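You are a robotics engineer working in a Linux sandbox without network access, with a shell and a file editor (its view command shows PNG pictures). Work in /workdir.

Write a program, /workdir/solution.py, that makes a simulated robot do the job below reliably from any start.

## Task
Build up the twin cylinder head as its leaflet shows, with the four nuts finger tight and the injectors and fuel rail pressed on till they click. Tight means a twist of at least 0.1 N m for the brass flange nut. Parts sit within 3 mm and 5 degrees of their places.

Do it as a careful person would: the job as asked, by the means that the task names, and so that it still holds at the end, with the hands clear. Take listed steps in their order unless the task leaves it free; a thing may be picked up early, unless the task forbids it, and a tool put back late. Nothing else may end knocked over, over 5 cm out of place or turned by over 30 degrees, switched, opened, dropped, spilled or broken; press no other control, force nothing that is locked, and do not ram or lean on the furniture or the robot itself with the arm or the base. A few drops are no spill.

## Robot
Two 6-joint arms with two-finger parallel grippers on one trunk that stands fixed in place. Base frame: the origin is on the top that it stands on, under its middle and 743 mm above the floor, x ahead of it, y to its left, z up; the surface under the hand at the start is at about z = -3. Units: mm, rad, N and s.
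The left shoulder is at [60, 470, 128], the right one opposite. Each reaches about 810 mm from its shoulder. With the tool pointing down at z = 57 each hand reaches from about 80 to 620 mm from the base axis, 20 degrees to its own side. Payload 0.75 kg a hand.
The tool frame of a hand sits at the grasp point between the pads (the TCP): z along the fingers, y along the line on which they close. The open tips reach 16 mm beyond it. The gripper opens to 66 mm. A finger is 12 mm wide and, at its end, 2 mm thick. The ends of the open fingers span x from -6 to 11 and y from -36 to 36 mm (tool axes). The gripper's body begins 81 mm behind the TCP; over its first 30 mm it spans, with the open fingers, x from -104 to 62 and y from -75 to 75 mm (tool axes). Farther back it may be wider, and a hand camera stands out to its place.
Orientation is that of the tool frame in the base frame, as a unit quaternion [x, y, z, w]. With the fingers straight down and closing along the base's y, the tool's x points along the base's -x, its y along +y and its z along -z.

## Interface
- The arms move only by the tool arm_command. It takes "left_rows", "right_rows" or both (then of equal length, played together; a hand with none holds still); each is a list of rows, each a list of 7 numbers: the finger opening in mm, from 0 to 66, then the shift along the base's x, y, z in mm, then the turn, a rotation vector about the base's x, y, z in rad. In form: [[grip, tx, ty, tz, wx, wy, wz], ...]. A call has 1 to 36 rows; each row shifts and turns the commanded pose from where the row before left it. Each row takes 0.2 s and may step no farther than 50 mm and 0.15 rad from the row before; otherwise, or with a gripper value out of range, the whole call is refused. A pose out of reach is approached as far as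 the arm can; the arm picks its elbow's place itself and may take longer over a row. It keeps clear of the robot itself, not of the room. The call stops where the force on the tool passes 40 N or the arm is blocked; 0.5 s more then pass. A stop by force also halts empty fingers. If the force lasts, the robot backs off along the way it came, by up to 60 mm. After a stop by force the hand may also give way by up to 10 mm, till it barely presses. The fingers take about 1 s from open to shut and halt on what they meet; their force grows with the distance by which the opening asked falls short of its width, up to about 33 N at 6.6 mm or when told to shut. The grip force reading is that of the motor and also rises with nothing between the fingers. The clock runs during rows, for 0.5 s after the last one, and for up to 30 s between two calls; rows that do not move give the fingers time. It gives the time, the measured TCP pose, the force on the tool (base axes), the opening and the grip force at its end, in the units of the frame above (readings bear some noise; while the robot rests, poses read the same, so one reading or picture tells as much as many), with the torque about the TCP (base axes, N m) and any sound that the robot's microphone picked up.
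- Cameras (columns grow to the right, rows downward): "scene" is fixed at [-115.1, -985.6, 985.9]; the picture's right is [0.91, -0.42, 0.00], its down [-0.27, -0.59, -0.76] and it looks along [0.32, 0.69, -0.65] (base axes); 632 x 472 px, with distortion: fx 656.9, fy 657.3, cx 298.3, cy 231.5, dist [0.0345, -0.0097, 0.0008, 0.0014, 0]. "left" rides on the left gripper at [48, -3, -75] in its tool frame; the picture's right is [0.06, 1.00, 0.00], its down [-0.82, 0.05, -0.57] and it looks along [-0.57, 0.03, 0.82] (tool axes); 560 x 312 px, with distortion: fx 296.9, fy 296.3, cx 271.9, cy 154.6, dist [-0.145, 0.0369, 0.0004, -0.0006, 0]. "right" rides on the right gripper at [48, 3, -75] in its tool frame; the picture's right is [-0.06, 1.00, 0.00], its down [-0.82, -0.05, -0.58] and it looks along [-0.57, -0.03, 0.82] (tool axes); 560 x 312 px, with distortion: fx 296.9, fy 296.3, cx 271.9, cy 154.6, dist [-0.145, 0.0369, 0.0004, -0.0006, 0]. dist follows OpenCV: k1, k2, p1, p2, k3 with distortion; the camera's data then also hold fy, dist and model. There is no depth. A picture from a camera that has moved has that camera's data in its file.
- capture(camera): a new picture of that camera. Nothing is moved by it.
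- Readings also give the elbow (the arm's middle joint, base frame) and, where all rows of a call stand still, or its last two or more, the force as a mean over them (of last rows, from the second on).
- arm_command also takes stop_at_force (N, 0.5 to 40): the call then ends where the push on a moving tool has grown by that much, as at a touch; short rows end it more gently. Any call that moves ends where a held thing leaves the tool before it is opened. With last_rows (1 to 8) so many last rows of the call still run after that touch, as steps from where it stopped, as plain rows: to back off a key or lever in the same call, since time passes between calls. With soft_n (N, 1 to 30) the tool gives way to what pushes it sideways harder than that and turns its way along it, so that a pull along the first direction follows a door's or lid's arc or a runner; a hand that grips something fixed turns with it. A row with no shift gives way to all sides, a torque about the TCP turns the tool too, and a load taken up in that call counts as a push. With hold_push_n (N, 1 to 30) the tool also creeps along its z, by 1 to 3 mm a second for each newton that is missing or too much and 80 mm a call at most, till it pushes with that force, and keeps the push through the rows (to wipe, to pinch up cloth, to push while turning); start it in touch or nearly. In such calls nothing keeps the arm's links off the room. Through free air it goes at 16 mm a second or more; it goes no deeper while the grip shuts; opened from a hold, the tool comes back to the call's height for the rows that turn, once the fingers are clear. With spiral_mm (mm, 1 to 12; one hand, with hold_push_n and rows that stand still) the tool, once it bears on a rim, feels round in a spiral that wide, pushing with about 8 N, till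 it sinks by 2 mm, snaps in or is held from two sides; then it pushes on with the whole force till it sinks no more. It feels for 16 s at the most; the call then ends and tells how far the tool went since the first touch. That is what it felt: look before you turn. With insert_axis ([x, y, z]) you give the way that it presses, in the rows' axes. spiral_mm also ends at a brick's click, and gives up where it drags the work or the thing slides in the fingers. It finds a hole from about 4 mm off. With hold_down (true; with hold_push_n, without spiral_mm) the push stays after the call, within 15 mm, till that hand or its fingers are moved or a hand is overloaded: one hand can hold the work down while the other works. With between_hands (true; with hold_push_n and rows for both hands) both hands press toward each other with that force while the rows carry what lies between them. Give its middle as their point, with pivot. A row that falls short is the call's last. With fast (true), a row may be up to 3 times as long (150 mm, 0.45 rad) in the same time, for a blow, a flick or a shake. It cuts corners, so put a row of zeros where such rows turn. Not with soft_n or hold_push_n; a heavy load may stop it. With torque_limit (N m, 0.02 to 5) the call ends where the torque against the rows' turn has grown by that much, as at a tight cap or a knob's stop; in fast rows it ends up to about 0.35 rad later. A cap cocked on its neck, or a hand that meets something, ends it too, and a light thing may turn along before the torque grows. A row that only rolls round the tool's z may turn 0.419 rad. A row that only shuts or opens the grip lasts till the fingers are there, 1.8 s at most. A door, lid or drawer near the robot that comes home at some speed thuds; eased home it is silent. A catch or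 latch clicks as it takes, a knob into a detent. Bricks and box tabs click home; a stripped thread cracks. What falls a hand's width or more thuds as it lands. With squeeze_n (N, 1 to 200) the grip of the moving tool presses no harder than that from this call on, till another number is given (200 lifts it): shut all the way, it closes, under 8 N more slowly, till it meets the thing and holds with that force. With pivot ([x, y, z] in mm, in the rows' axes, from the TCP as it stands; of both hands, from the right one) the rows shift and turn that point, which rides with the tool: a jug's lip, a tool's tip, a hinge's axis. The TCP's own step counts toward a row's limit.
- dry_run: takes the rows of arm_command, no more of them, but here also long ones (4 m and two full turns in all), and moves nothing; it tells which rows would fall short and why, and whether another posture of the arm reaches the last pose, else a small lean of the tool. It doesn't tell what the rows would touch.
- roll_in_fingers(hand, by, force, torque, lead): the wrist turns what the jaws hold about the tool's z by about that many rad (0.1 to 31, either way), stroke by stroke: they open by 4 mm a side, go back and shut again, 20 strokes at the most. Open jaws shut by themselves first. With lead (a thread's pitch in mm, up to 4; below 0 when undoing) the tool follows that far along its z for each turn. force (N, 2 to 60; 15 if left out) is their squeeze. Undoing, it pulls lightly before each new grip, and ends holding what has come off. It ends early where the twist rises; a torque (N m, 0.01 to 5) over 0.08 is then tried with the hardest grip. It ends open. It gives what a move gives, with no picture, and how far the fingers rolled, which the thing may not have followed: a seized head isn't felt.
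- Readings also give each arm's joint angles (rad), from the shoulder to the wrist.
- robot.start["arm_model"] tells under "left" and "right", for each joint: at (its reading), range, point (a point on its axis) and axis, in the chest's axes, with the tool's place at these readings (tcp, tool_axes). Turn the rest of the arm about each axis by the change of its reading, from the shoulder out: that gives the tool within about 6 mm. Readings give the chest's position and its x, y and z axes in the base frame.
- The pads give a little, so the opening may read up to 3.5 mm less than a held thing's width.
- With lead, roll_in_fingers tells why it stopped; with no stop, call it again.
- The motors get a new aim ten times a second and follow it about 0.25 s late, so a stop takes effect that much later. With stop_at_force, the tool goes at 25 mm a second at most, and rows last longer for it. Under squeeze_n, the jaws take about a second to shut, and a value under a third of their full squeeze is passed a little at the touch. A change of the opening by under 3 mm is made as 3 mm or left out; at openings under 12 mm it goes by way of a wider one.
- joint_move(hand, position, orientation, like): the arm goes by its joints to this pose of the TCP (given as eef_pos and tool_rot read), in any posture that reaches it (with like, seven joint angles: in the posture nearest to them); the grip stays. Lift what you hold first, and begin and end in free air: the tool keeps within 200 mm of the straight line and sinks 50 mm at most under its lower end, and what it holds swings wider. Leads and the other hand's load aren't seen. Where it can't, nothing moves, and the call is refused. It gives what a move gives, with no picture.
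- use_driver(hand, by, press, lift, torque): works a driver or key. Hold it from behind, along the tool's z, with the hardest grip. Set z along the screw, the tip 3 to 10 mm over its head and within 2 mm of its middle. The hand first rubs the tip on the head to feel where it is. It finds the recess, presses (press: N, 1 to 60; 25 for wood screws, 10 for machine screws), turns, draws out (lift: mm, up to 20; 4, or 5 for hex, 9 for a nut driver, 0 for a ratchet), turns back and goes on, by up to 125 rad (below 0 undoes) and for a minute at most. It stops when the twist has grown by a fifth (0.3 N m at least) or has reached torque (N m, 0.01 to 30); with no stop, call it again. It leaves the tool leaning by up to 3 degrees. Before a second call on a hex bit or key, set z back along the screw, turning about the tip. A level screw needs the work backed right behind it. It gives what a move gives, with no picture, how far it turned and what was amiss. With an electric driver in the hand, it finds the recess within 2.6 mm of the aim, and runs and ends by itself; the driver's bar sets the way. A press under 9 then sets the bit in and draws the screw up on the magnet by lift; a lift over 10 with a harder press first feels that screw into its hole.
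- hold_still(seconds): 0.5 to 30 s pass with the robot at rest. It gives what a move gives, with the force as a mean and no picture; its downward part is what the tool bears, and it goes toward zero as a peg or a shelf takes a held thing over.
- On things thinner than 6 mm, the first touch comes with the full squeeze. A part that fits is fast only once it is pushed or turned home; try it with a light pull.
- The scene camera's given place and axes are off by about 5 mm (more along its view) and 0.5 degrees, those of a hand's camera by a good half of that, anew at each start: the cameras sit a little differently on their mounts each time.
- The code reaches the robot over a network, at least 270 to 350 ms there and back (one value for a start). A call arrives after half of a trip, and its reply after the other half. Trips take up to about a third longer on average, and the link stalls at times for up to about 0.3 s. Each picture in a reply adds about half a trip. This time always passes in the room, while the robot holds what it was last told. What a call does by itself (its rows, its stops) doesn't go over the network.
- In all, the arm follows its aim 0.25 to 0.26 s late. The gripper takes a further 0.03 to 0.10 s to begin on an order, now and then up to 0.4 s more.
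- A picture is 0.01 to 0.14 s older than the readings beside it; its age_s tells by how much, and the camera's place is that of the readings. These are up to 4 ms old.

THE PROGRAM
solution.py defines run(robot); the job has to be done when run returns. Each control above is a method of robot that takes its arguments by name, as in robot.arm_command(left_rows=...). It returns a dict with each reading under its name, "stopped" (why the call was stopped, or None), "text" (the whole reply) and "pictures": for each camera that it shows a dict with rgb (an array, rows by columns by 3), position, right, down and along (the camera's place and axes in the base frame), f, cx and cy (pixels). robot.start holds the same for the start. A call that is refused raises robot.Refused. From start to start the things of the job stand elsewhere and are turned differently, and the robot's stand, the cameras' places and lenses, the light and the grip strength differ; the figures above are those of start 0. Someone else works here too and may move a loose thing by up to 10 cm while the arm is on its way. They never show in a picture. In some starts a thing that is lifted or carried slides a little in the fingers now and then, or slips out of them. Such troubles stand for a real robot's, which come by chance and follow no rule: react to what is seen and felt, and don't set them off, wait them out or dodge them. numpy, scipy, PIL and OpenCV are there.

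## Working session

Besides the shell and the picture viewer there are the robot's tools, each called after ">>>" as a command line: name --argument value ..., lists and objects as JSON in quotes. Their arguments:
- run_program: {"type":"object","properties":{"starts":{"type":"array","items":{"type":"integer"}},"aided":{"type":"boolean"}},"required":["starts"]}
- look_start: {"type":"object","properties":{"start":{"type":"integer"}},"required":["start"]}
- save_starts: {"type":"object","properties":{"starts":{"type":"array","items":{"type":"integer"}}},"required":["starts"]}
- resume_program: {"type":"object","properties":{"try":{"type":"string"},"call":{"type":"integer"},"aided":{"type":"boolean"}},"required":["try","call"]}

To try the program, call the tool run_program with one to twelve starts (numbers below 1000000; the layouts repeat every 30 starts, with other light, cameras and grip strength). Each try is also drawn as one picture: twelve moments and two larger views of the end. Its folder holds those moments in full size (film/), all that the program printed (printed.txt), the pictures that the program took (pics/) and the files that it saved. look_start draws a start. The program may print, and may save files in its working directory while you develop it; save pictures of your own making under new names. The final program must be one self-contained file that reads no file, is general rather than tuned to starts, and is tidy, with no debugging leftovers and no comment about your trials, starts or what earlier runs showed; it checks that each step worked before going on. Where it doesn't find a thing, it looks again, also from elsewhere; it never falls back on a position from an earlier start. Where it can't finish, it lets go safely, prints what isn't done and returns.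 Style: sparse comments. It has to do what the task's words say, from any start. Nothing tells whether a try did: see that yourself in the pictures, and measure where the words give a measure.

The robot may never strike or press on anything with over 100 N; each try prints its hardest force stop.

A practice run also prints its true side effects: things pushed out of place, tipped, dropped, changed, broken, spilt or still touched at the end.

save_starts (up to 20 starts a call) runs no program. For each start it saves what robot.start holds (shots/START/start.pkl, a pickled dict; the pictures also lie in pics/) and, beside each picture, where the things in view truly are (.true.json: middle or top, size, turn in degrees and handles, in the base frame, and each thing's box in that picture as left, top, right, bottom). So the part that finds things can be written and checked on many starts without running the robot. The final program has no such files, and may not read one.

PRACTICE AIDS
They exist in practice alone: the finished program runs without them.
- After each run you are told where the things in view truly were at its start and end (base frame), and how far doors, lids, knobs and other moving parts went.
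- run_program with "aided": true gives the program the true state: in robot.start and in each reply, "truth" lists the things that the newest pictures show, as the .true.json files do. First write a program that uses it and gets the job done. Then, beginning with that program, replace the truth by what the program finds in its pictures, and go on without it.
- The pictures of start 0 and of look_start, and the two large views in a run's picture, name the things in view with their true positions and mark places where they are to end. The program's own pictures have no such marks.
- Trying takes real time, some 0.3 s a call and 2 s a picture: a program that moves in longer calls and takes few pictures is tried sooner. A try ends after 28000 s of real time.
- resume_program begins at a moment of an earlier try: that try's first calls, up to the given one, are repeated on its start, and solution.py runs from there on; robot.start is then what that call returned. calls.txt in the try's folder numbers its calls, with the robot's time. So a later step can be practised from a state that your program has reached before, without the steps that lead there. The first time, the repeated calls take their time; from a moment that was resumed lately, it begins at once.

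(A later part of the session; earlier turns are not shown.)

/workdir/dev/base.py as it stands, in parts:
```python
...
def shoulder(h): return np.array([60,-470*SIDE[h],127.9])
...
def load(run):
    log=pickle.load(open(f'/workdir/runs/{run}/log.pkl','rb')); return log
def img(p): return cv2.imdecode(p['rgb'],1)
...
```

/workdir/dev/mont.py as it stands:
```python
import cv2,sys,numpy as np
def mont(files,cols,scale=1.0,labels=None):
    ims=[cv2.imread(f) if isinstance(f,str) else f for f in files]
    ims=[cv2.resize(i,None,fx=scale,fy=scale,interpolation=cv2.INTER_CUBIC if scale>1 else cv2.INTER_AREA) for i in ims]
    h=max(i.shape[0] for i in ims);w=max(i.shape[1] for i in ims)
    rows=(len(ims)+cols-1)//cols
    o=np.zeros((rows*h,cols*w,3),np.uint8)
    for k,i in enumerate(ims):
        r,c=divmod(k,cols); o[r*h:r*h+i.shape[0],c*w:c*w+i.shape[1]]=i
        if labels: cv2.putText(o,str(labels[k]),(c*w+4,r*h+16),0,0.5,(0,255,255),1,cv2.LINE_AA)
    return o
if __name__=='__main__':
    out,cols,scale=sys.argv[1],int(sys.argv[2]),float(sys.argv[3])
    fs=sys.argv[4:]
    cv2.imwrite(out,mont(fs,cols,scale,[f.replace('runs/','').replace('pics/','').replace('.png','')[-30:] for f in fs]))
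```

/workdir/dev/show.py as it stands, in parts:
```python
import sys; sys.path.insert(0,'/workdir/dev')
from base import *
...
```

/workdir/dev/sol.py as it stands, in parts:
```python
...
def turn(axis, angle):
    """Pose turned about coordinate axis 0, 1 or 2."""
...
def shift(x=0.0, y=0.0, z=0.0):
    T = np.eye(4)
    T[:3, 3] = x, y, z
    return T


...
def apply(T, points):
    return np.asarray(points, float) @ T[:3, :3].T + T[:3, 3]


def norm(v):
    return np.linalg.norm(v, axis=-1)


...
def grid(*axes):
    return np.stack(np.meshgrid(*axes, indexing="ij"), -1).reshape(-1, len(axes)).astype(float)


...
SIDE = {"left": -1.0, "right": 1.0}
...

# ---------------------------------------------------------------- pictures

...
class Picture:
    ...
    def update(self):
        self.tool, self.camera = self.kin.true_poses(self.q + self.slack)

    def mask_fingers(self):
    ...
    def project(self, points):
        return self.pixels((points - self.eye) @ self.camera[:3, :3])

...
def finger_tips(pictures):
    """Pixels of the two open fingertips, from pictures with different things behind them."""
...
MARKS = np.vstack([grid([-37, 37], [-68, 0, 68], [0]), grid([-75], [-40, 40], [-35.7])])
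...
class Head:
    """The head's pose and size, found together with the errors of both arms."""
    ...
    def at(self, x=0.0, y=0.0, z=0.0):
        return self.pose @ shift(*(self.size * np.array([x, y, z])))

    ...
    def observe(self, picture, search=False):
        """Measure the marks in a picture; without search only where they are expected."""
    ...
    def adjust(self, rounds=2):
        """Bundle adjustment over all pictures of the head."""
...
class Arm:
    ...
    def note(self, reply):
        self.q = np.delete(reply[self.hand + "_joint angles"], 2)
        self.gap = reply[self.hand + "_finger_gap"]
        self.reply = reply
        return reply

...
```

>>> run_program --starts '[22,23,24,25,26,27,28,29]' --aided true

```text
start 22: the program ran to its end; ended at 247 s after 144 calls; force stops 0; side effects: none; picture: runs/016_start22/film.png
truly, at the start (base frame, mm): shimmed tappet middle [511.0, 390.0, 10.0], turned 128.0 degrees; shimmed tappet middle [227.0, 217.0, 10.0], turned 94.0 degrees; shimmed tappet middle [414.0, 358.0, 10.0], turned -179.0 degrees; shimmed tappet middle [170.0, 263.0, 10.0], turned -65.0 degrees; camshaft middle [427.0, 184.0, 22.0], turned 121.0 degrees; cam bearing cap middle [608.0, -293.0, 7.0], turned 111.0 degrees; cam bearing cap middle [199.0, -98.0, 7.0], turned -78.0 degrees; brass flange nut middle [224.0, 52.0, 4.0], turned 121.0 degrees; brass flange nut middle [85.0, -253.0, 4.0], turned -11.0 degrees; brass flange nut middle [396.0, -448.0, 4.0], turned -131.0 degrees; brass flange nut middle [356.0, -454.0, 4.0], turned -19.0 degrees; port injector middle [494.0, -179.0, 7.0], turned -157.0 degrees; port injector middle [313.0, -367.0, 7.0], turned 174.0 degrees; fuel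 rail middle [341.0, -272.0, 8.0], turned -20.0 degrees; cylinder head leaflet middle [691.0, 12.0, 123.0], turned -94.0 degrees
truly, at the end (base frame, mm): shimmed tappet middle [511.0, 390.0, 10.0], turned 128.0 degrees; shimmed tappet middle [227.0, 217.0, 10.0], turned 94.0 degrees; shimmed tappet middle [414.0, 358.0, 10.0], turned -179.0 degrees; shimmed tappet middle [170.0, 263.0, 10.0], turned -65.0 degrees; camshaft middle [427.0, 184.0, 22.0], turned 121.0 degrees; cam bearing cap middle [608.0, -293.0, 7.0], turned 111.0 degrees; cam bearing cap middle [199.0, -98.0, 7.0], turned -78.0 degrees; brass flange nut middle [224.0, 52.0, 4.0], turned 121.0 degrees; brass flange nut middle [85.0, -253.0, 4.0], turned -11.0 degrees; brass flange nut middle [396.0, -448.0, 4.0], turned -131.0 degrees; port injector middle [494.0, -179.0, 7.0], turned -157.0 degrees; port injector middle [313.0, -367.0, 7.0], turned 174.0 degrees; fuel rail middle [341.0, -272.0, 8.0], turned -20.0 degrees; long lead boot middle [313.0, 446.0, 7.0], turned -1.0 degrees; long lead boot middle [355.0, 453.0, 7.0], turned -1.0 degrees; long lead boot middle [271.0, 455.0, 7.0], turned -1.0 degrees

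start 23: the program ran to its end; ended at 224 s after 129 calls; force stops 0; side effects: none; picture: runs/016_start23/film.png
truly, at the start (base frame, mm): shimmed tappet middle [469.0, 70.0, 8.0], turned -169.0 degrees; shimmed tappet middle [215.0, 371.0, 8.0], turned 131.0 degrees; shimmed tappet middle [386.0, 473.0, 8.0], turned -101.0 degrees; shimmed tappet middle [503.0, 251.0, 8.0], turned -165.0 degrees; camshaft middle [301.0, 247.0, 20.0], turned 14.0 degrees; cam bearing cap middle [399.0, -124.0, 5.0], turned 18.0 degrees; cam bearing cap middle [278.0, -155.0, 5.0], turned 103.0 degrees; brass flange nut middle [181.0, 69.0, 2.0], turned 20.0 degrees; brass flange nut middle [166.0, -142.0, 2.0], turned 148.0 degrees; brass flange nut middle [176.0, -48.0, 2.0], turned 46.0 degrees; brass flange nut middle [297.0, -229.0, 2.0], turned -157.0 degrees; port injector middle [122.0, 14.0, 5.0], turned 177.0 degrees; port injector middle [173.0, -212.0, 5.0], turned -107.0 degrees; fuel rail middle [473.0, -388.0, 6.0], turned 126.0 degrees; cylinder head leaflet middle [649.0, 65.0, 127.0], turned -89.0 degrees
truly, at the end (base frame, mm): shimmed tappet middle [469.0, 70.0, 8.0], turned -169.0 degrees; shimmed tappet middle [215.0, 371.0, 8.0], turned 131.0 degrees; shimmed tappet middle [386.0, 473.0, 8.0], turned -101.0 degrees; shimmed tappet middle [503.0, 251.0, 8.0], turned -165.0 degrees; camshaft middle [301.0, 247.0, 20.0], turned 14.0 degrees; cam bearing cap middle [399.0, -124.0, 5.0], turned 18.0 degrees; cam bearing cap middle [278.0, -155.0, 5.0], turned 103.0 degrees; brass flange nut middle [181.0, 69.0, 2.0], turned 20.0 degrees; brass flange nut middle [228.0, -183.0, 2.0], turned 147.0 degrees; brass flange nut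 middle [176.0, -48.0, 2.0], turned 46.0 degrees; brass flange nut middle [297.0, -229.0, 2.0], turned -157.0 degrees; port injector middle [122.0, 14.0, 5.0], turned 177.0 degrees; port injector middle [173.0, -212.0, 5.0], turned -107.0 degrees; fuel rail middle [473.0, -388.0, 6.0], turned 126.0 degrees; long lead boot middle [302.0, 548.0, 6.0], turned 1.0 degrees; long lead boot middle [260.0, 540.0, 6.0], turned 1.0 degrees

start 24: the program ran to its end; ended at 244 s after 139 calls; force stops 0; side effects: none; picture: runs/016_start24/film.png
truly, at the start (base frame, mm): shimmed tappet middle [176.0, 172.0, 10.0], turned 120.0 degrees; shimmed tappet middle [393.0, -65.0, 10.0], turned -46.0 degrees; shimmed tappet middle [429.0, 70.0, 10.0], turned 167.0 degrees; shimmed tappet middle [414.0, 293.0, 10.0], turned -6.0 degrees; camshaft middle [339.0, 175.0, 35.0], turned 174.0 degrees; cam bearing cap middle [165.0, -237.0, 7.0], turned 120.0 degrees; cam bearing cap middle [421.0, -185.0, 7.0], turned 96.0 degrees; brass flange nut middle [396.0, -133.0, 4.0], turned 73.0 degrees; brass flange nut middle [325.0, -282.0, 4.0], turned -69.0 degrees; brass flange nut middle [138.0, -293.0, 4.0], turned -169.0 degrees; port injector middle [244.0, -272.0, 7.0], turned -25.0 degrees; port injector middle [85.0, -62.0, 7.0], turned 52.0 degrees; fuel rail middle [384.0, -470.0, 8.0], turned 85.0 degrees; cylinder head leaflet middle [594.0, -78.0, 136.0], turned -96.0 degrees; long lead boot middle [304.0, 442.0, 8.0], turned -6.0 degrees; long lead boot middle [261.0, 439.0, 8.0], turned -6.0 degrees
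truly, at the end (base frame, mm): shimmed tappet middle [176.0, 172.0, 10.0], turned 120.0 degrees; shimmed tappet middle [393.0, -65.0, 10.0], turned -46.0 degrees; shimmed tappet middle [429.0, 70.0, 10.0], turned 167.0 degrees; shimmed tappet middle [414.0, 293.0, 10.0], turned -6.0 degrees; camshaft middle [339.0, 175.0, 35.0], turned 174.0 degrees; cam bearing cap middle [165.0, -237.0, 7.0], turned 120.0 degrees; cam bearing cap middle [421.0, -185.0, 7.0], turned 96.0 degrees; brass flange nut middle [396.0, -133.0, 4.0], turned 73.0 degrees; brass flange nut middle [325.0, -282.0, 4.0], turned -69.0 degrees; brass flange nut middle [138.0, -293.0, 4.0], turned -169.0 degrees; port injector middle [244.0, -272.0, 7.0], turned -25.0 degrees; port injector middle [85.0, -62.0, 7.0], turned 52.0 degrees; fuel rail middle [384.0, -470.0, 8.0], turned 85.0 degrees; long lead boot middle [304.0, 442.0, 8.0], turned -6.0 degrees; long lead boot middle [261.0, 439.0, 8.0], turned -6.0 degrees; long lead boot middle [220.0, 451.0, 8.0], turned -6.0 degrees

start 25: the program ran to its end; ended at 240 s after 134 calls; force stops 0; side effects: none; picture: runs/016_start25/film.png
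truly, at the start (base frame, mm): shimmed tappet middle [501.0, 217.0, 8.0], turned 131.0 degrees; shimmed tappet middle [244.0, 125.0, 8.0], turned 61.0 degrees; shimmed tappet middle [289.0, 453.0, 8.0], turned 75.0 degrees; shimmed tappet middle [302.0, 370.0, 8.0], turned 130.0 degrees; camshaft middle [415.0, 292.0, 33.0], turned 178.0 degrees; cam bearing cap middle [342.0, -157.0, 5.0], turned 42.0 degrees; brass flange nut middle [431.0, -170.0, 2.0], turned 137.0 degrees; brass flange nut middle [454.0, -220.0, 2.0], turned -133.0 degrees; brass flange nut middle [469.0, -17.0, 2.0], turned 142.0 degrees; brass flange nut middle [475.0, -106.0, 2.0], turned -32.0 degrees; port injector middle [342.0, -332.0, 5.0], turned -61.0 degrees; port injector middle [337.0, -75.0, 5.0], turned 56.0 degrees; fuel rail middle [151.0, -152.0, 6.0], turned -155.0 degrees; cylinder head leaflet middle [669.0, 13.0, 129.0], turned -90.0 degrees
truly, at the end (base frame, mm): shimmed tappet middle [501.0, 217.0, 8.0], turned 131.0 degrees; shimmed tappet middle [244.0, 125.0, 8.0], turned 61.0 degrees; shimmed tappet middle [289.0, 453.0, 8.0], turned 75.0 degrees; shimmed tappet middle [302.0, 370.0, 8.0], turned 130.0 degrees; camshaft middle [415.0, 292.0, 33.0], turned 178.0 degrees; cam bearing cap middle [221.0, 3.0, 5.0], turned -41.0 degrees; cam bearing cap middle [342.0, -157.0, 5.0], turned 42.0 degrees; brass flange nut middle [431.0, -170.0, 2.0], turned 137.0 degrees; brass flange nut middle [454.0, -220.0, 2.0], turned -133.0 degrees; brass flange nut middle [469.0, -17.0, 2.0], turned 142.0 degrees; brass flange nut middle [475.0, -106.0, 2.0], turned -32.0 degrees; port injector middle [342.0, -332.0, 5.0], turned -61.0 degrees; port injector middle [337.0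, -75.0, 5.0], turned 56.0 degrees; fuel rail middle [151.0, -152.0, 6.0], turned -155.0 degrees; long lead boot middle [318.0, 549.0, 6.0], turned -2.0 degrees; long lead boot middle [360.0, 556.0, 6.0], turned -2.0 degrees

start 26: the program ran to its end; ended at 197 s after 111 calls; force stops 0; side effects: none; picture: runs/016_start26/film.png
truly, at the start (base frame, mm): shimmed tappet middle [372.0, 453.0, 6.0], turned -39.0 degrees; shimmed tappet middle [625.0, 378.0, 6.0], turned 46.0 degrees; shimmed tappet middle [522.0, 339.0, 6.0], turned -46.0 degrees; shimmed tappet middle [355.0, 528.0, 6.0], turned 120.0 degrees; camshaft middle [444.0, 145.0, 15.0], turned -90.0 degrees; cam bearing cap middle [469.0, -72.0, 3.0], turned 148.0 degrees; cam bearing cap middle [527.0, 23.0, 3.0], turned 4.0 degrees; brass flange nut middle [378.0, -87.0, 0.0], turned -58.0 degrees; brass flange nut middle [549.0, -300.0, 0.0], turned 153.0 degrees; brass flange nut middle [342.0, -128.0, 0.0], turned -28.0 degrees; brass flange nut middle [258.0, -276.0, 0.0], turned -31.0 degrees; port injector middle [533.0, -196.0, 3.0], turned -8.0 degrees; port injector middle [87.0, -67.0, 3.0], turned 34.0 degrees; fuel rail middle [394.0, -248.0, 4.0], turned 33.0 degrees; long lead boot middle [261.0, 563.0, 4.0], turned 3.0 degrees; long lead boot middle [303.0, 574.0, 4.0], turned 3.0 degrees
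truly, at the end (base frame, mm): shimmed tappet middle [372.0, 453.0, 6.0], turned -39.0 degrees; shimmed tappet middle [625.0, 378.0, 6.0], turned 46.0 degrees; shimmed tappet middle [522.0, 339.0, 6.0], turned -46.0 degrees; shimmed tappet middle [355.0, 528.0, 6.0], turned 120.0 degrees; camshaft middle [444.0, 145.0, 15.0], turned -90.0 degrees; cam bearing cap middle [469.0, -72.0, 3.0], turned 148.0 degrees; cam bearing cap middle [527.0, 23.0, 3.0], turned 4.0 degrees; brass flange nut middle [289.0, -89.0, 0.0], turned -65.0 degrees; brass flange nut middle [549.0, -300.0, 0.0], turned 153.0 degrees; brass flange nut middle [342.0, -128.0, 0.0], turned -28.0 degrees; brass flange nut middle [258.0, -276.0, 0.0], turned -31.0 degrees; port injector middle [533.0, -196.0, 3.0], turned -8.0 degrees; port injector middle [87.0, -67.0, 3.0], turned 34.0 degrees; fuel rail middle [394.0, -248.0, 4.0], turned 33.0 degrees; long lead boot middle [303.0, 574.0, 4.0], turned 3.0 degrees; long lead boot middle [261.0, 563.0, 4.0], turned 3.0 degrees

start 27: the program ran to its end; ended at 207 s after 123 calls; force stops 0; side effects: none; picture: runs/016_start27/film.png
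truly, at the start (base frame, mm): shimmed tappet middle [85.0, 125.0, 10.0], turned -2.0 degrees; shimmed tappet middle [333.0, 236.0, 10.0], turned 51.0 degrees; shimmed tappet middle [415.0, 162.0, 10.0], turned -8.0 degrees; camshaft middle [367.0, 95.0, 36.0], turned -178.0 degrees; cam bearing cap middle [394.0, -370.0, 6.0], turned -64.0 degrees; cam bearing cap middle [455.0, -100.0, 6.0], turned 86.0 degrees; brass flange nut middle [577.0, -416.0, 3.0], turned 126.0 degrees; brass flange nut middle [494.0, -455.0, 3.0], turned 72.0 degrees; brass flange nut middle [204.0, -246.0, 3.0], turned 163.0 degrees; brass flange nut middle [387.0, -300.0, 3.0], turned -65.0 degrees; port injector middle [434.0, -47.0, 6.0], turned -112.0 degrees; port injector middle [538.0, -320.0, 6.0], turned 7.0 degrees; fuel rail middle [485.0, -192.0, 7.0], turned -44.0 degrees; cylinder head leaflet middle [659.0, -126.0, 124.0], turned -88.0 degrees; long lead boot middle [252.0, 344.0, 7.0], turned 2.0 degrees; long lead boot middle [293.0, 354.0, 7.0], turned 2.0 degrees
truly, at the end (base frame, mm): shimmed tappet middle [85.0, 125.0, 10.0], turned -2.0 degrees; shimmed tappet middle [116.0, -89.0, 10.0], turned 154.0 degrees; shimmed tappet middle [333.0, 236.0, 10.0], turned 51.0 degrees; shimmed tappet middle [415.0, 162.0, 10.0], turned -8.0 degrees; camshaft middle [367.0, 95.0, 36.0], turned -178.0 degrees; cam bearing cap middle [394.0, -370.0, 6.0], turned -64.0 degrees; cam bearing cap middle [455.0, -100.0, 6.0], turned 86.0 degrees; brass flange nut middle [577.0, -416.0, 3.0], turned 126.0 degrees; brass flange nut middle [494.0, -455.0, 3.0], turned 72.0 degrees; brass flange nut middle [204.0, -246.0, 3.0], turned 163.0 degrees; brass flange nut middle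 [387.0, -300.0, 3.0], turned -65.0 degrees; port injector middle [434.0, -47.0, 6.0], turned -112.0 degrees; port injector middle [538.0, -320.0, 6.0], turned 7.0 degrees; fuel rail middle [485.0, -192.0, 7.0], turned -44.0 degrees; long lead boot middle [293.0, 354.0, 7.0], turned 2.0 degrees; long lead boot middle [252.0, 344.0, 7.0], turned 2.0 degrees

start 28: the program ran to its end; ended at 236 s after 136 calls; force stops 0; side effects: none; picture: runs/016_start28/film.png
truly, at the start (base frame, mm): shimmed tappet middle [614.0, 147.0, 10.0], turned 126.0 degrees; shimmed tappet middle [476.0, -112.0, 10.0], turned 12.0 degrees; shimmed tappet middle [501.0, 10.0, 10.0], turned 156.0 degrees; camshaft middle [142.0, 223.0, 23.0], turned 141.0 degrees; cam bearing cap middle [320.0, -294.0, 7.0], turned -123.0 degrees; cam bearing cap middle [460.0, -253.0, 7.0], turned 176.0 degrees; brass flange nut middle [383.0, -291.0, 4.0], turned -52.0 degrees; brass flange nut middle [368.0, -432.0, 4.0], turned 19.0 degrees; brass flange nut middle [253.0, -301.0, 4.0], turned -126.0 degrees; port injector middle [405.0, -226.0, 7.0], turned -28.0 degrees; fuel rail middle [537.0, -511.0, 8.0], turned -175.0 degrees; long lead boot middle [328.0, 377.0, 7.0], turned -4.0 degrees; long lead boot middle [286.0, 372.0, 7.0], turned -4.0 degrees; long lead boot middle [244.0, 383.0, 7.0], turned -4.0 degrees; long lead boot middle [202.0, 378.0, 7.0], turned -4.0 degrees
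truly, at the end (base frame, mm): shimmed tappet middle [157.0, -62.0, 10.0], turned -37.0 degrees; shimmed tappet middle [476.0, -112.0, 10.0], turned 12.0 degrees; shimmed tappet middle [501.0, 10.0, 10.0], turned 156.0 degrees; camshaft middle [142.0, 223.0, 23.0], turned 141.0 degrees; cam bearing cap middle [320.0, -294.0, 7.0], turned -123.0 degrees; cam bearing cap middle [460.0, -253.0, 7.0], turned 176.0 degrees; brass flange nut middle [383.0, -291.0, 4.0], turned -52.0 degrees; brass flange nut middle [111.0, -282.0, 4.0], turned 169.0 degrees; brass flange nut middle [368.0, -432.0, 4.0], turned 19.0 degrees; brass flange nut middle [253.0, -301.0, 4.0], turned -126.0 degrees; port injector middle [405.0, -226.0, 7.0], turned -28.0 degrees; port injector middle [108.0, -183.0, 7.0], turned 54.0 degrees; fuel rail middle [537.0, -511.0, 8.0], turned -175.0 degrees; long lead boot middle [328.0, 377.0, 7.0], turned -4.0 degrees; long lead boot middle [286.0, 372.0, 7.0], turned -4.0 degrees; long lead boot middle [244.0, 383.0, 7.0], turned -4.0 degrees

start 29: the program ran to its end; ended at 202 s after 113 calls; force stops 0; side effects: none; picture: runs/016_start29/film.png
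truly, at the start (base frame, mm): shimmed tappet middle [382.0, 303.0, 6.0], turned -111.0 degrees; shimmed tappet middle [109.0, 146.0, 6.0], turned 179.0 degrees; shimmed tappet middle [211.0, 212.0, 6.0], turned -28.0 degrees; shimmed tappet middle [519.0, -30.0, 6.0], turned -173.0 degrees; camshaft middle [287.0, 53.0, 15.0], turned -172.0 degrees; cam bearing cap middle [449.0, -288.0, 3.0], turned 18.0 degrees; cam bearing cap middle [478.0, -427.0, 3.0], turned 113.0 degrees; brass flange nut middle [395.0, -348.0, 0.0], turned 176.0 degrees; brass flange nut middle [164.0, -214.0, 0.0], turned 122.0 degrees; brass flange nut middle [607.0, -413.0, 0.0], turned 89.0 degrees; brass flange nut middle [344.0, -456.0, 0.0], turned 114.0 degrees; port injector middle [429.0, -554.0, 3.0], turned 126.0 degrees; port injector middle [344.0, -299.0, 3.0], turned 71.0 degrees; fuel rail middle [698.0, -363.0, 4.0], turned -29.0 degrees; long lead boot middle [261.0, 361.0, 4.0], turned 5.0 degrees; long lead boot middle [178.0, 354.0, 4.0], turned 5.0 degrees
truly, at the end (base frame, mm): shimmed tappet middle [382.0, 303.0, 6.0], turned -111.0 degrees; shimmed tappet middle [109.0, 146.0, 6.0], turned 179.0 degrees; shimmed tappet middle [211.0, 212.0, 6.0], turned -28.0 degrees; shimmed tappet middle [519.0, -30.0, 6.0], turned -173.0 degrees; camshaft middle [287.0, 53.0, 15.0], turned -172.0 degrees; cam bearing cap middle [449.0, -288.0, 3.0], turned 18.0 degrees; cam bearing cap middle [478.0, -427.0, 3.0], turned 113.0 degrees; brass flange nut middle [395.0, -348.0, 0.0], turned 176.0 degrees; brass flange nut middle [164.0, -214.0, 0.0], turned 122.0 degrees; brass flange nut middle [607.0, -413.0, 0.0], turned 89.0 degrees; brass flange nut middle [344.0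, -456.0, 0.0], turned 114.0 degrees; port injector middle [429.0, -554.0, 3.0], turned 126.0 degrees; port injector middle [344.0, -299.0, 3.0], turned 71.0 degrees; fuel rail middle [698.0, -363.0, 4.0], turned -29.0 degrees; long lead boot middle [302.0, 373.0, 4.0], turned 5.0 degrees; long lead boot middle [261.0, 361.0, 4.0], turned 5.0 degrees
```

```bash
cd /workdir && cat > dev/off.py <<'E'
import sys,glob,pickle,os; sys.path.insert(0,'/workdir/dev')
from sol import *
from mont import mont
np.set_printoptions(precision=2,suppress=True,linewidth=200)
def runof(s): return sorted(glob.glob(f'/workdir/runs/01[3-6]_start{s}'))[-1]
def unpack(p): return {**p,'rgb':cv2.imdecode(p['rgb'],1)[...,::-1]}
class Fake: pass
def replay(run,calibrate=True):
    run=runof(run) if isinstance(run,int) else '/workdir/runs/'+run
    L=pickle.load(open(run+'/log.pkl','rb')); r=Fake(); r.start=dict(L[0][2]); r.start['pictures']={c:unpack(p) for c,p in r.start['pictures'].items()}
    arms={h:Arm(r,h) for h in SIDE}; pics=[]; truth=[]
    for i,(n,k,rep,tag) in enumerate(L):
        if 'left_finger_gap' in rep: st=rep
        for c,p in rep['pictures'].items():
            if c in arms:
                P=Picture(unpack(p),arms[c].kin,st[c+'_finger_gap']); P.i=i; P.hand=c; P.tag=tag.get('tag','start' if i==0 else ''); P.info=tag; P.truth=rep.get('truth'); pics.append(P)
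        if i<84:
          for t in rep.get('truth') or []:
            if not any(o['name']==t['name'] and norm(np.subtract(o['centre'],t['centre']))<4 for o in truth): truth.append(t)
    head=Head()
    if calibrate:
      for h,a in arms.items():
        own=[p for p in pics if p.hand==h]; sv=[p for p in own if p.tag in('start','survey')]
        head.tips[a.kin]=(sv[0],finger_tips(sv))
        for p in sv: head.observe(p,True)
        head.adjust(4)
        for p in own:
            if p.tag=='cal': head.observe(p,True)
        head.adjust(3)
        for p in own:
            if p.tag in('start','survey','cal'): head.observe(p)
        head.adjust(3)
      for p in pics: p.update(); p.mask_fingers()
    return arms,head,pics,truth
E
cat > dev/heads.py <<'E'
from off import *
for s in range(30):
    arms,head,pics,truth=replay(s)
    rail=[t for t in truth if 'rail' in t['name']][0]; tb=np.mean([t['foot_top_z'][0] for t in truth if 'nut' in t['name'] or 'tappet' in t['name']]+[t['centre'][2]-t['size'][2]/2 for t in truth if 'cap' in t['name'] or 'tappet' in t['name']])
    R=lambda x,y: [int(norm(head.at(x,y)[:2,3]-a.kin.shoulder[:2])) for a in arms.values()]
    rms=np.sqrt(np.mean(np.concatenate([(np.array([u for _,u in p.marks])-p.project(apply(head.pose,MARKS[[m for m,_ in p.marks]]*head.size))).ravel()**2 for p in head.pictures])))
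    print(s,head.state[:2].round(),'yaw%3.0f k%.3f %.3f dz%4.1f rms%.2f'%(head.state[3]*57.3,head.size,head.size*140/max(rail['size']),head.bench-tb,rms),'stud',max(min(R(23,y)) for y in(94,-94)),'bore',max(min(R(0,y)) for y in(21,-21,59,-59)),'mid',R(0,0),'port',R(-75,40),R(-75,-40))
E
cd dev && python3 heads.py
```

```text
0 [368. -47.] yaw  1 k0.951 0.994 dz-0.1 rms0.07 stud 539 bore 554 mid [601, 523] port [535, 517] [604, 451]
1 [331.  48.] yaw -7 k0.932 0.996 dz 0.4 rms0.08 stud 512 bore 533 mid [501, 584] port [429, 600] [491, 528]
2 [331.  41.] yaw -6 k0.980 0.994 dz-0.1 rms0.06 stud 504 bore 525 mid [507, 578] port [432, 592] [499, 517]
3 [356. -13.] yaw -2 k1.050 1.000 dz 0.2 rms0.07 stud 503 bore 548 mid [566, 544] port [489, 547] [565, 470]
4 [312. -17.] yaw -6 k1.019 0.998 dz 0.3 rms1.45 stud 486 bore 530 mid [548, 518] port [474, 532] [547, 453]
5 [336.  41.] yaw -0 k1.066 0.995 dz 1.7 rms0.07 stud 508 bore 528 mid [509, 580] port [432, 587] [510, 507]
6 [352. -61.] yaw -6 k1.015 0.993 dz 0.1 rms0.07 stud 546 bore 555 mid [606, 502] port [530, 507] [601, 432]
7 [342.  58.] yaw  2 k1.069 0.998 dz 0.9 rms0.07 stud 529 bore 545 mid [498, 598] port [422, 601] [501, 523]
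8 [ 346. -136.] yaw  4 k0.951 0.994 dz 1.3 rms0.08 stud 520 bore 480 mid [669, 439] port [611, 423] [684, 363]
9 [ 371. -114.] yaw  7 k0.965 1.001 dz 0.1 rms0.08 stud 552 bore 512 mid [661, 473] port [601, 451] [676, 393]
10 [ 344. -110.] yaw  7 k0.935 0.999 dz 0.2 rms0.08 stud 537 bore 499 mid [645, 458] port [589, 441] [662, 383]
11 [ 355. -127.] yaw  3 k1.031 0.995 dz 0.1 rms0.08 stud 541 bore 498 mid [665, 452] port [599, 436] [678, 370]
12 [344.   3.] yaw -1 k1.021 0.993 dz 1.8 rms0.07 stud 485 bore 533 mid [546, 552] port [473, 555] [547, 480]
13 [ 327. -152.] yaw -0 k0.927 0.998 dz 0.6 rms0.08 stud 497 bore 458 mid [677, 414] port [617, 406] [687, 343]
14 [ 337. -128.] yaw  2 k0.962 0.998 dz-0.9 rms0.09 stud 524 bore 483 mid [659, 439] port [597, 429] [671, 364]
15 [ 358. -138.] yaw  4 k0.990 0.997 dz 0.7 rms0.07 stud 529 bore 488 mid [677, 445] port [614, 427] [691, 365]
16 [373.  44.] yaw -2 k1.054 0.997 dz-0.4 rms0.07 stud 532 bore 548 mid [528, 601] port [448, 605] [520, 527]
17 [299. -56.] yaw -4 k0.923 0.994 dz 0.4 rms0.06 stud 514 bore 527 mid [577, 478] port [514, 487] [582, 417]
18 [360. -15.] yaw -1 k0.941 0.991 dz 0.8 rms0.08 stud 512 bore 554 mid [570, 545] port [502, 544] [569, 476]
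19 [321.  14.] yaw -3 k0.968 0.996 dz 0.5 rms0.07 stud 481 bore 531 mid [525, 549] port [455, 559] [525, 485]
20 [347. -29.] yaw -3 k1.013 0.992 dz 0.7 rms0.07 stud 513 bore 545 mid [575, 526] port [501, 530] [574, 455]
21 [365.  38.] yaw -6 k0.960 0.996 dz 0.7 rms0.08 stud 523 bore 544 mid [529, 592] port [453, 602] [516, 529]
22 [367. -36.] yaw -2 k1.031 0.996 dz 0.0 rms0.07 stud 528 bore 549 mid [591, 531] port [516, 530] [590, 456]
23 [330.  66.] yaw  1 k0.936 0.993 dz 0.4 rms0.07 stud 535 bore 533 mid [485, 599] port [418, 605] [486, 535]
24 [280. -43.] yaw -6 k0.919 0.997 dz 1.3 rms0.07 stud 496 bore 511 mid [558, 480] port [494, 495] [562, 423]
25 [372.  63.] yaw -2 k0.931 0.995 dz 0.9 rms2.26 stud 554 bore 555 mid [512, 617] port [440, 622] [502, 553]
26 [356.  87.] yaw  3 k0.938 0.995 dz 1.3 rms0.07 stud 569 bore 530 mid [483, 631] port [414, 631] [481, 563]
27 [ 330. -134.] yaw  2 k0.970 0.999 dz-0.0 rms0.07 stud 516 bore 475 mid [661, 430] port [600, 420] [675, 355]
28 [ 312. -111.] yaw -4 k1.019 0.997 dz 0.4 rms0.08 stud 533 bore 491 mid [632, 438] port [563, 443] [638, 367]
29 [ 373. -104.] yaw  6 k0.918 0.997 dz 1.7 rms0.08 stud 558 bore 520 mid [653, 481] port [594, 463] [664, 407]
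```

```bash
cd /workdir
cat > dev/cache.py <<'E'
from off import *
os.makedirs('/workdir/cache',exist_ok=True)
for s in range(30):
    arms,head,pics,truth=replay(s)
    pickle.dump(dict(state=head.state,err={h:a.kin.error for h,a in arms.items()},truth=truth,slack={(p.i,p.hand):p.slack for p in pics}),open(f'/workdir/cache/{s}.pkl','wb'))
E
cat >> dev/off.py <<'E'
def quick(s):
    arms,head,pics,truth=replay(s,False); c=pickle.load(open(f'/workdir/cache/{s}.pkl','rb')); head.state=c['state']
    for h,a in arms.items(): a.kin.error=c['err'][h]
    for p in pics: p.slack=c['slack'][p.i,p.hand]; p.update(); p.mask_fingers()
    return arms,head,pics,truth
def ortho(p,T,w,h,ppm,ticks=10):
    g=grid((np.arange(int(h*ppm))[::-1]+.5)/ppm-h/2,(np.arange(int(w*ppm))+.5)/ppm-w/2,[0])[:,[1,0,2]]
    uv=p.project(apply(T,g)).astype(np.float32).reshape(int(h*ppm),int(w*ppm),2)
    im=cv2.remap(np.ascontiguousarray(p.rgb[...,::-1]),uv,None,cv2.INTER_CUBIC)
    im=(255*(im/255)**.75).astype(np.uint8)
    if ticks:
        for x in range(-int(w/2/ticks)*ticks,int(w/2)+1,ticks):
            for y in range(-int(h/2/ticks)*ticks,int(h/2)+1,ticks): cv2.circle(im,(int((x+w/2)*ppm),int((h/2-y)*ppm)),2 if x%50==0 and y==0 else 1,(255,255,0),-1)
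    return im
E
cd dev && python3 cache.py && python3 - <<'E'
from off import *
ims=[];lab=[]
for s in range(30):
    arms,head,pics,truth=quick(s)
    for p in pics:
        if p.tag=='far' and 'camshaft' in p.info['thing']['name']:
            t=p.info['thing']; k=head.size; T=shift(*t['centre'])@turn(2,np.radians(t['yaw']))@np.diag([k,k,k,1])
            ims.append(ortho(p,T,290,80,3)); lab.append(f"{s} tilt {t['tilt']}"); print(s,t['tilt'],np.array(t['size'])/k,round((t['centre'][2]-head.bench)/k,1),(np.array(t['foot_top_z'])-head.bench)/k)
cv2.imwrite('/workdir/v/a.jpg',mont(ims[:10],2,1,lab))
E
```

```text
0 9 [256.45  63.06  63.06] 22.3 [-22.88  68.56]
1 0 [257.56  63.32  63.32] 39.3 [ 7.08 70.39]
6 13 [257.22  63.07  63.07] 22.5 [-25.79  70.79]
8 0 [257.52  63.07  63.07] 38.5 [ 6.92 69.98]
9 0 [256.    63.22  63.22] 39.2 [ 8.06 71.28]
10 0 [256.62  63.09  63.09] 39.3 [ 8.3  71.39]
11 0 [257.12  63.07  63.07] 39.5 [ 8.45 71.52]
15 12 [256.69  63.67  63.67] 25.7 [-24.85  76.2 ]
16 0 [256.09  63.55  63.55] 40.1 [ 7.81 71.36]
17 0 [256.85  62.86  62.86] 38.7 [ 7.28 71.22]
18 0 [257.08  63.74  63.74] 38.6 [ 6.77 70.51]
19 13 [257.29  63.03  63.03] 25.4 [-25.2   76.06]
20 0 [257.54  63.15  63.15] 39.6 [ 8.   72.14]
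22 10 [257.    63.04  63.04] 24.4 [-19.28  68.97]
23 8 [257.35  63.    63.  ] 25.2 [-16.47  67.89]
24 0 [256.92  63.14  63.14] 38.8 [ 7.24 70.39]
25 0 [256.76  63.38  63.38] 38.7 [ 7.59 70.97]
27 0 [256.58  62.86  62.86] 40.1 [ 8.2  71.06]
28 8 [256.21  62.83  62.83] 25.2 [-21.96  72.28]
```

View /workdir/v/a.jpg

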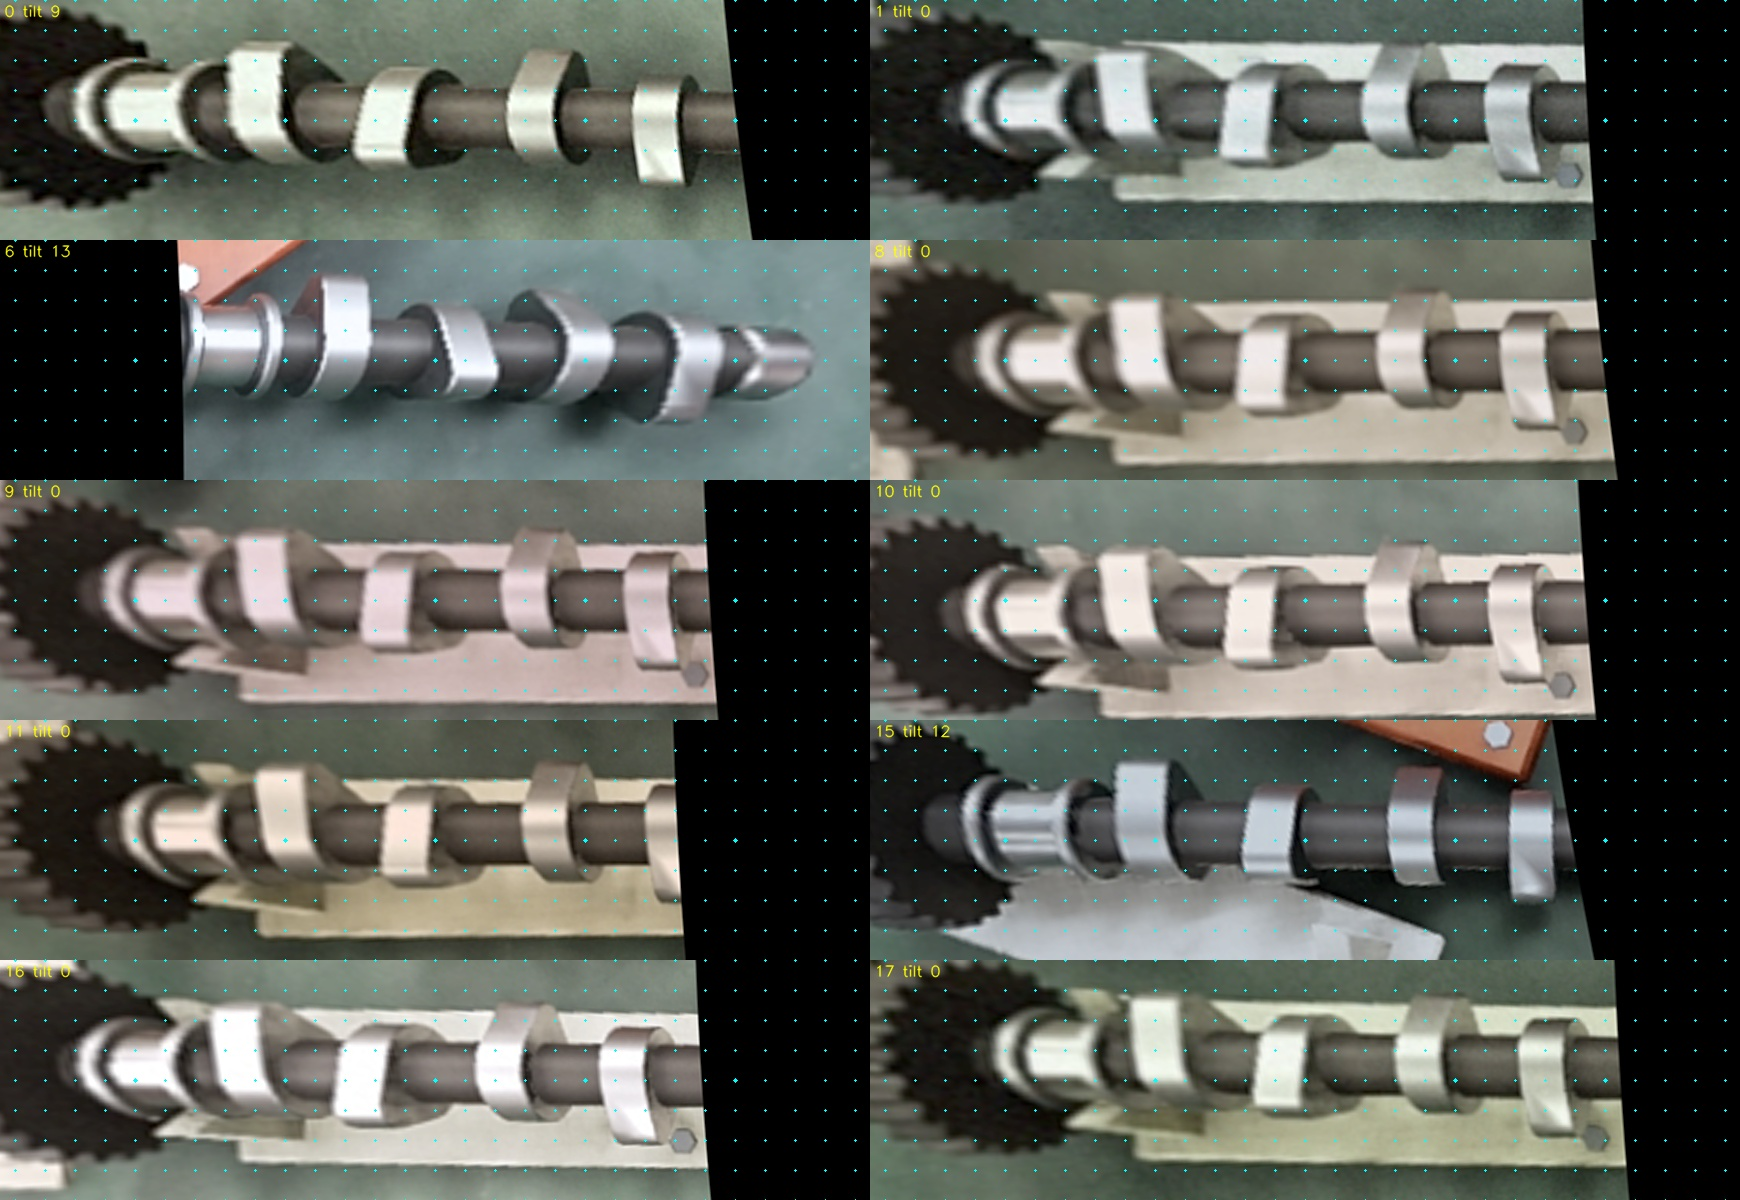

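```bash
cd /workdir/dev && python3 - <<'E'
from off import *
G={'nut':[],'cap':[],'injector':[],'rail':[],'tappet':[]}; SZ={n:[] for n in G}
for s in range(30):
    arms,head,pics,truth=quick(s); k=head.size
    for t in truth:
        for n in G:
            if n in t['name']: SZ[n].append([*np.array(t['size'])/k,(t['centre'][2]-head.bench+.5)/k,t['tilt']])
    for p in pics:
        if p.tag not in('near','far'): continue
        t=p.info['thing']; n=[n for n in G if n in t['name']]
        if not n or (p.tag=='far')!=(n[0]=='rail'): continue
        n=n[0]; T=shift(*t['centre'])@turn(2,np.radians(t['yaw']+(90 if n in('cap','injector') else 0)))@np.diag([k,k,k,1])
        dz,w,h,ppm={'nut':(6.5,26,26,7),'cap':(9.5,80,34,5),'injector':(0,80,44,5),'rail':(0,160,50,3.33),'tappet':(13,44,44,4)}[n]
        G[n].append(ortho(p,T@shift(z=dz),w,h,ppm,5 if n=='nut' else 10))
for n in G: print(n,len(G[n]),np.mean(SZ[n],0))
rows=[mont(G['nut'][:9],9),mont(G['tappet'][:9],9),mont(G['cap'][:4],4),mont(G['injector'][1:9],4),mont(G['rail'][:6],3)]
W=max(r.shape[1] for r in rows)
cv2.imwrite('/workdir/v/a.jpg',np.vstack([np.pad(r,((0,0),(0,W-r.shape[1]),(0,0))) for r in rows]))
E
```

```text
nut 28 [17.05 17.05 13.    6.47  0.  ]
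cap 21 [18.48 64.72 19.1   9.46  0.  ]
injector 20 [21.03 29.61 66.26  9.48 90.  ]
rail 15 [140.58  22.29  28.17  10.55  97.  ]
tappet 29 [32.23 32.23 26.1  13.07  0.  ]
```

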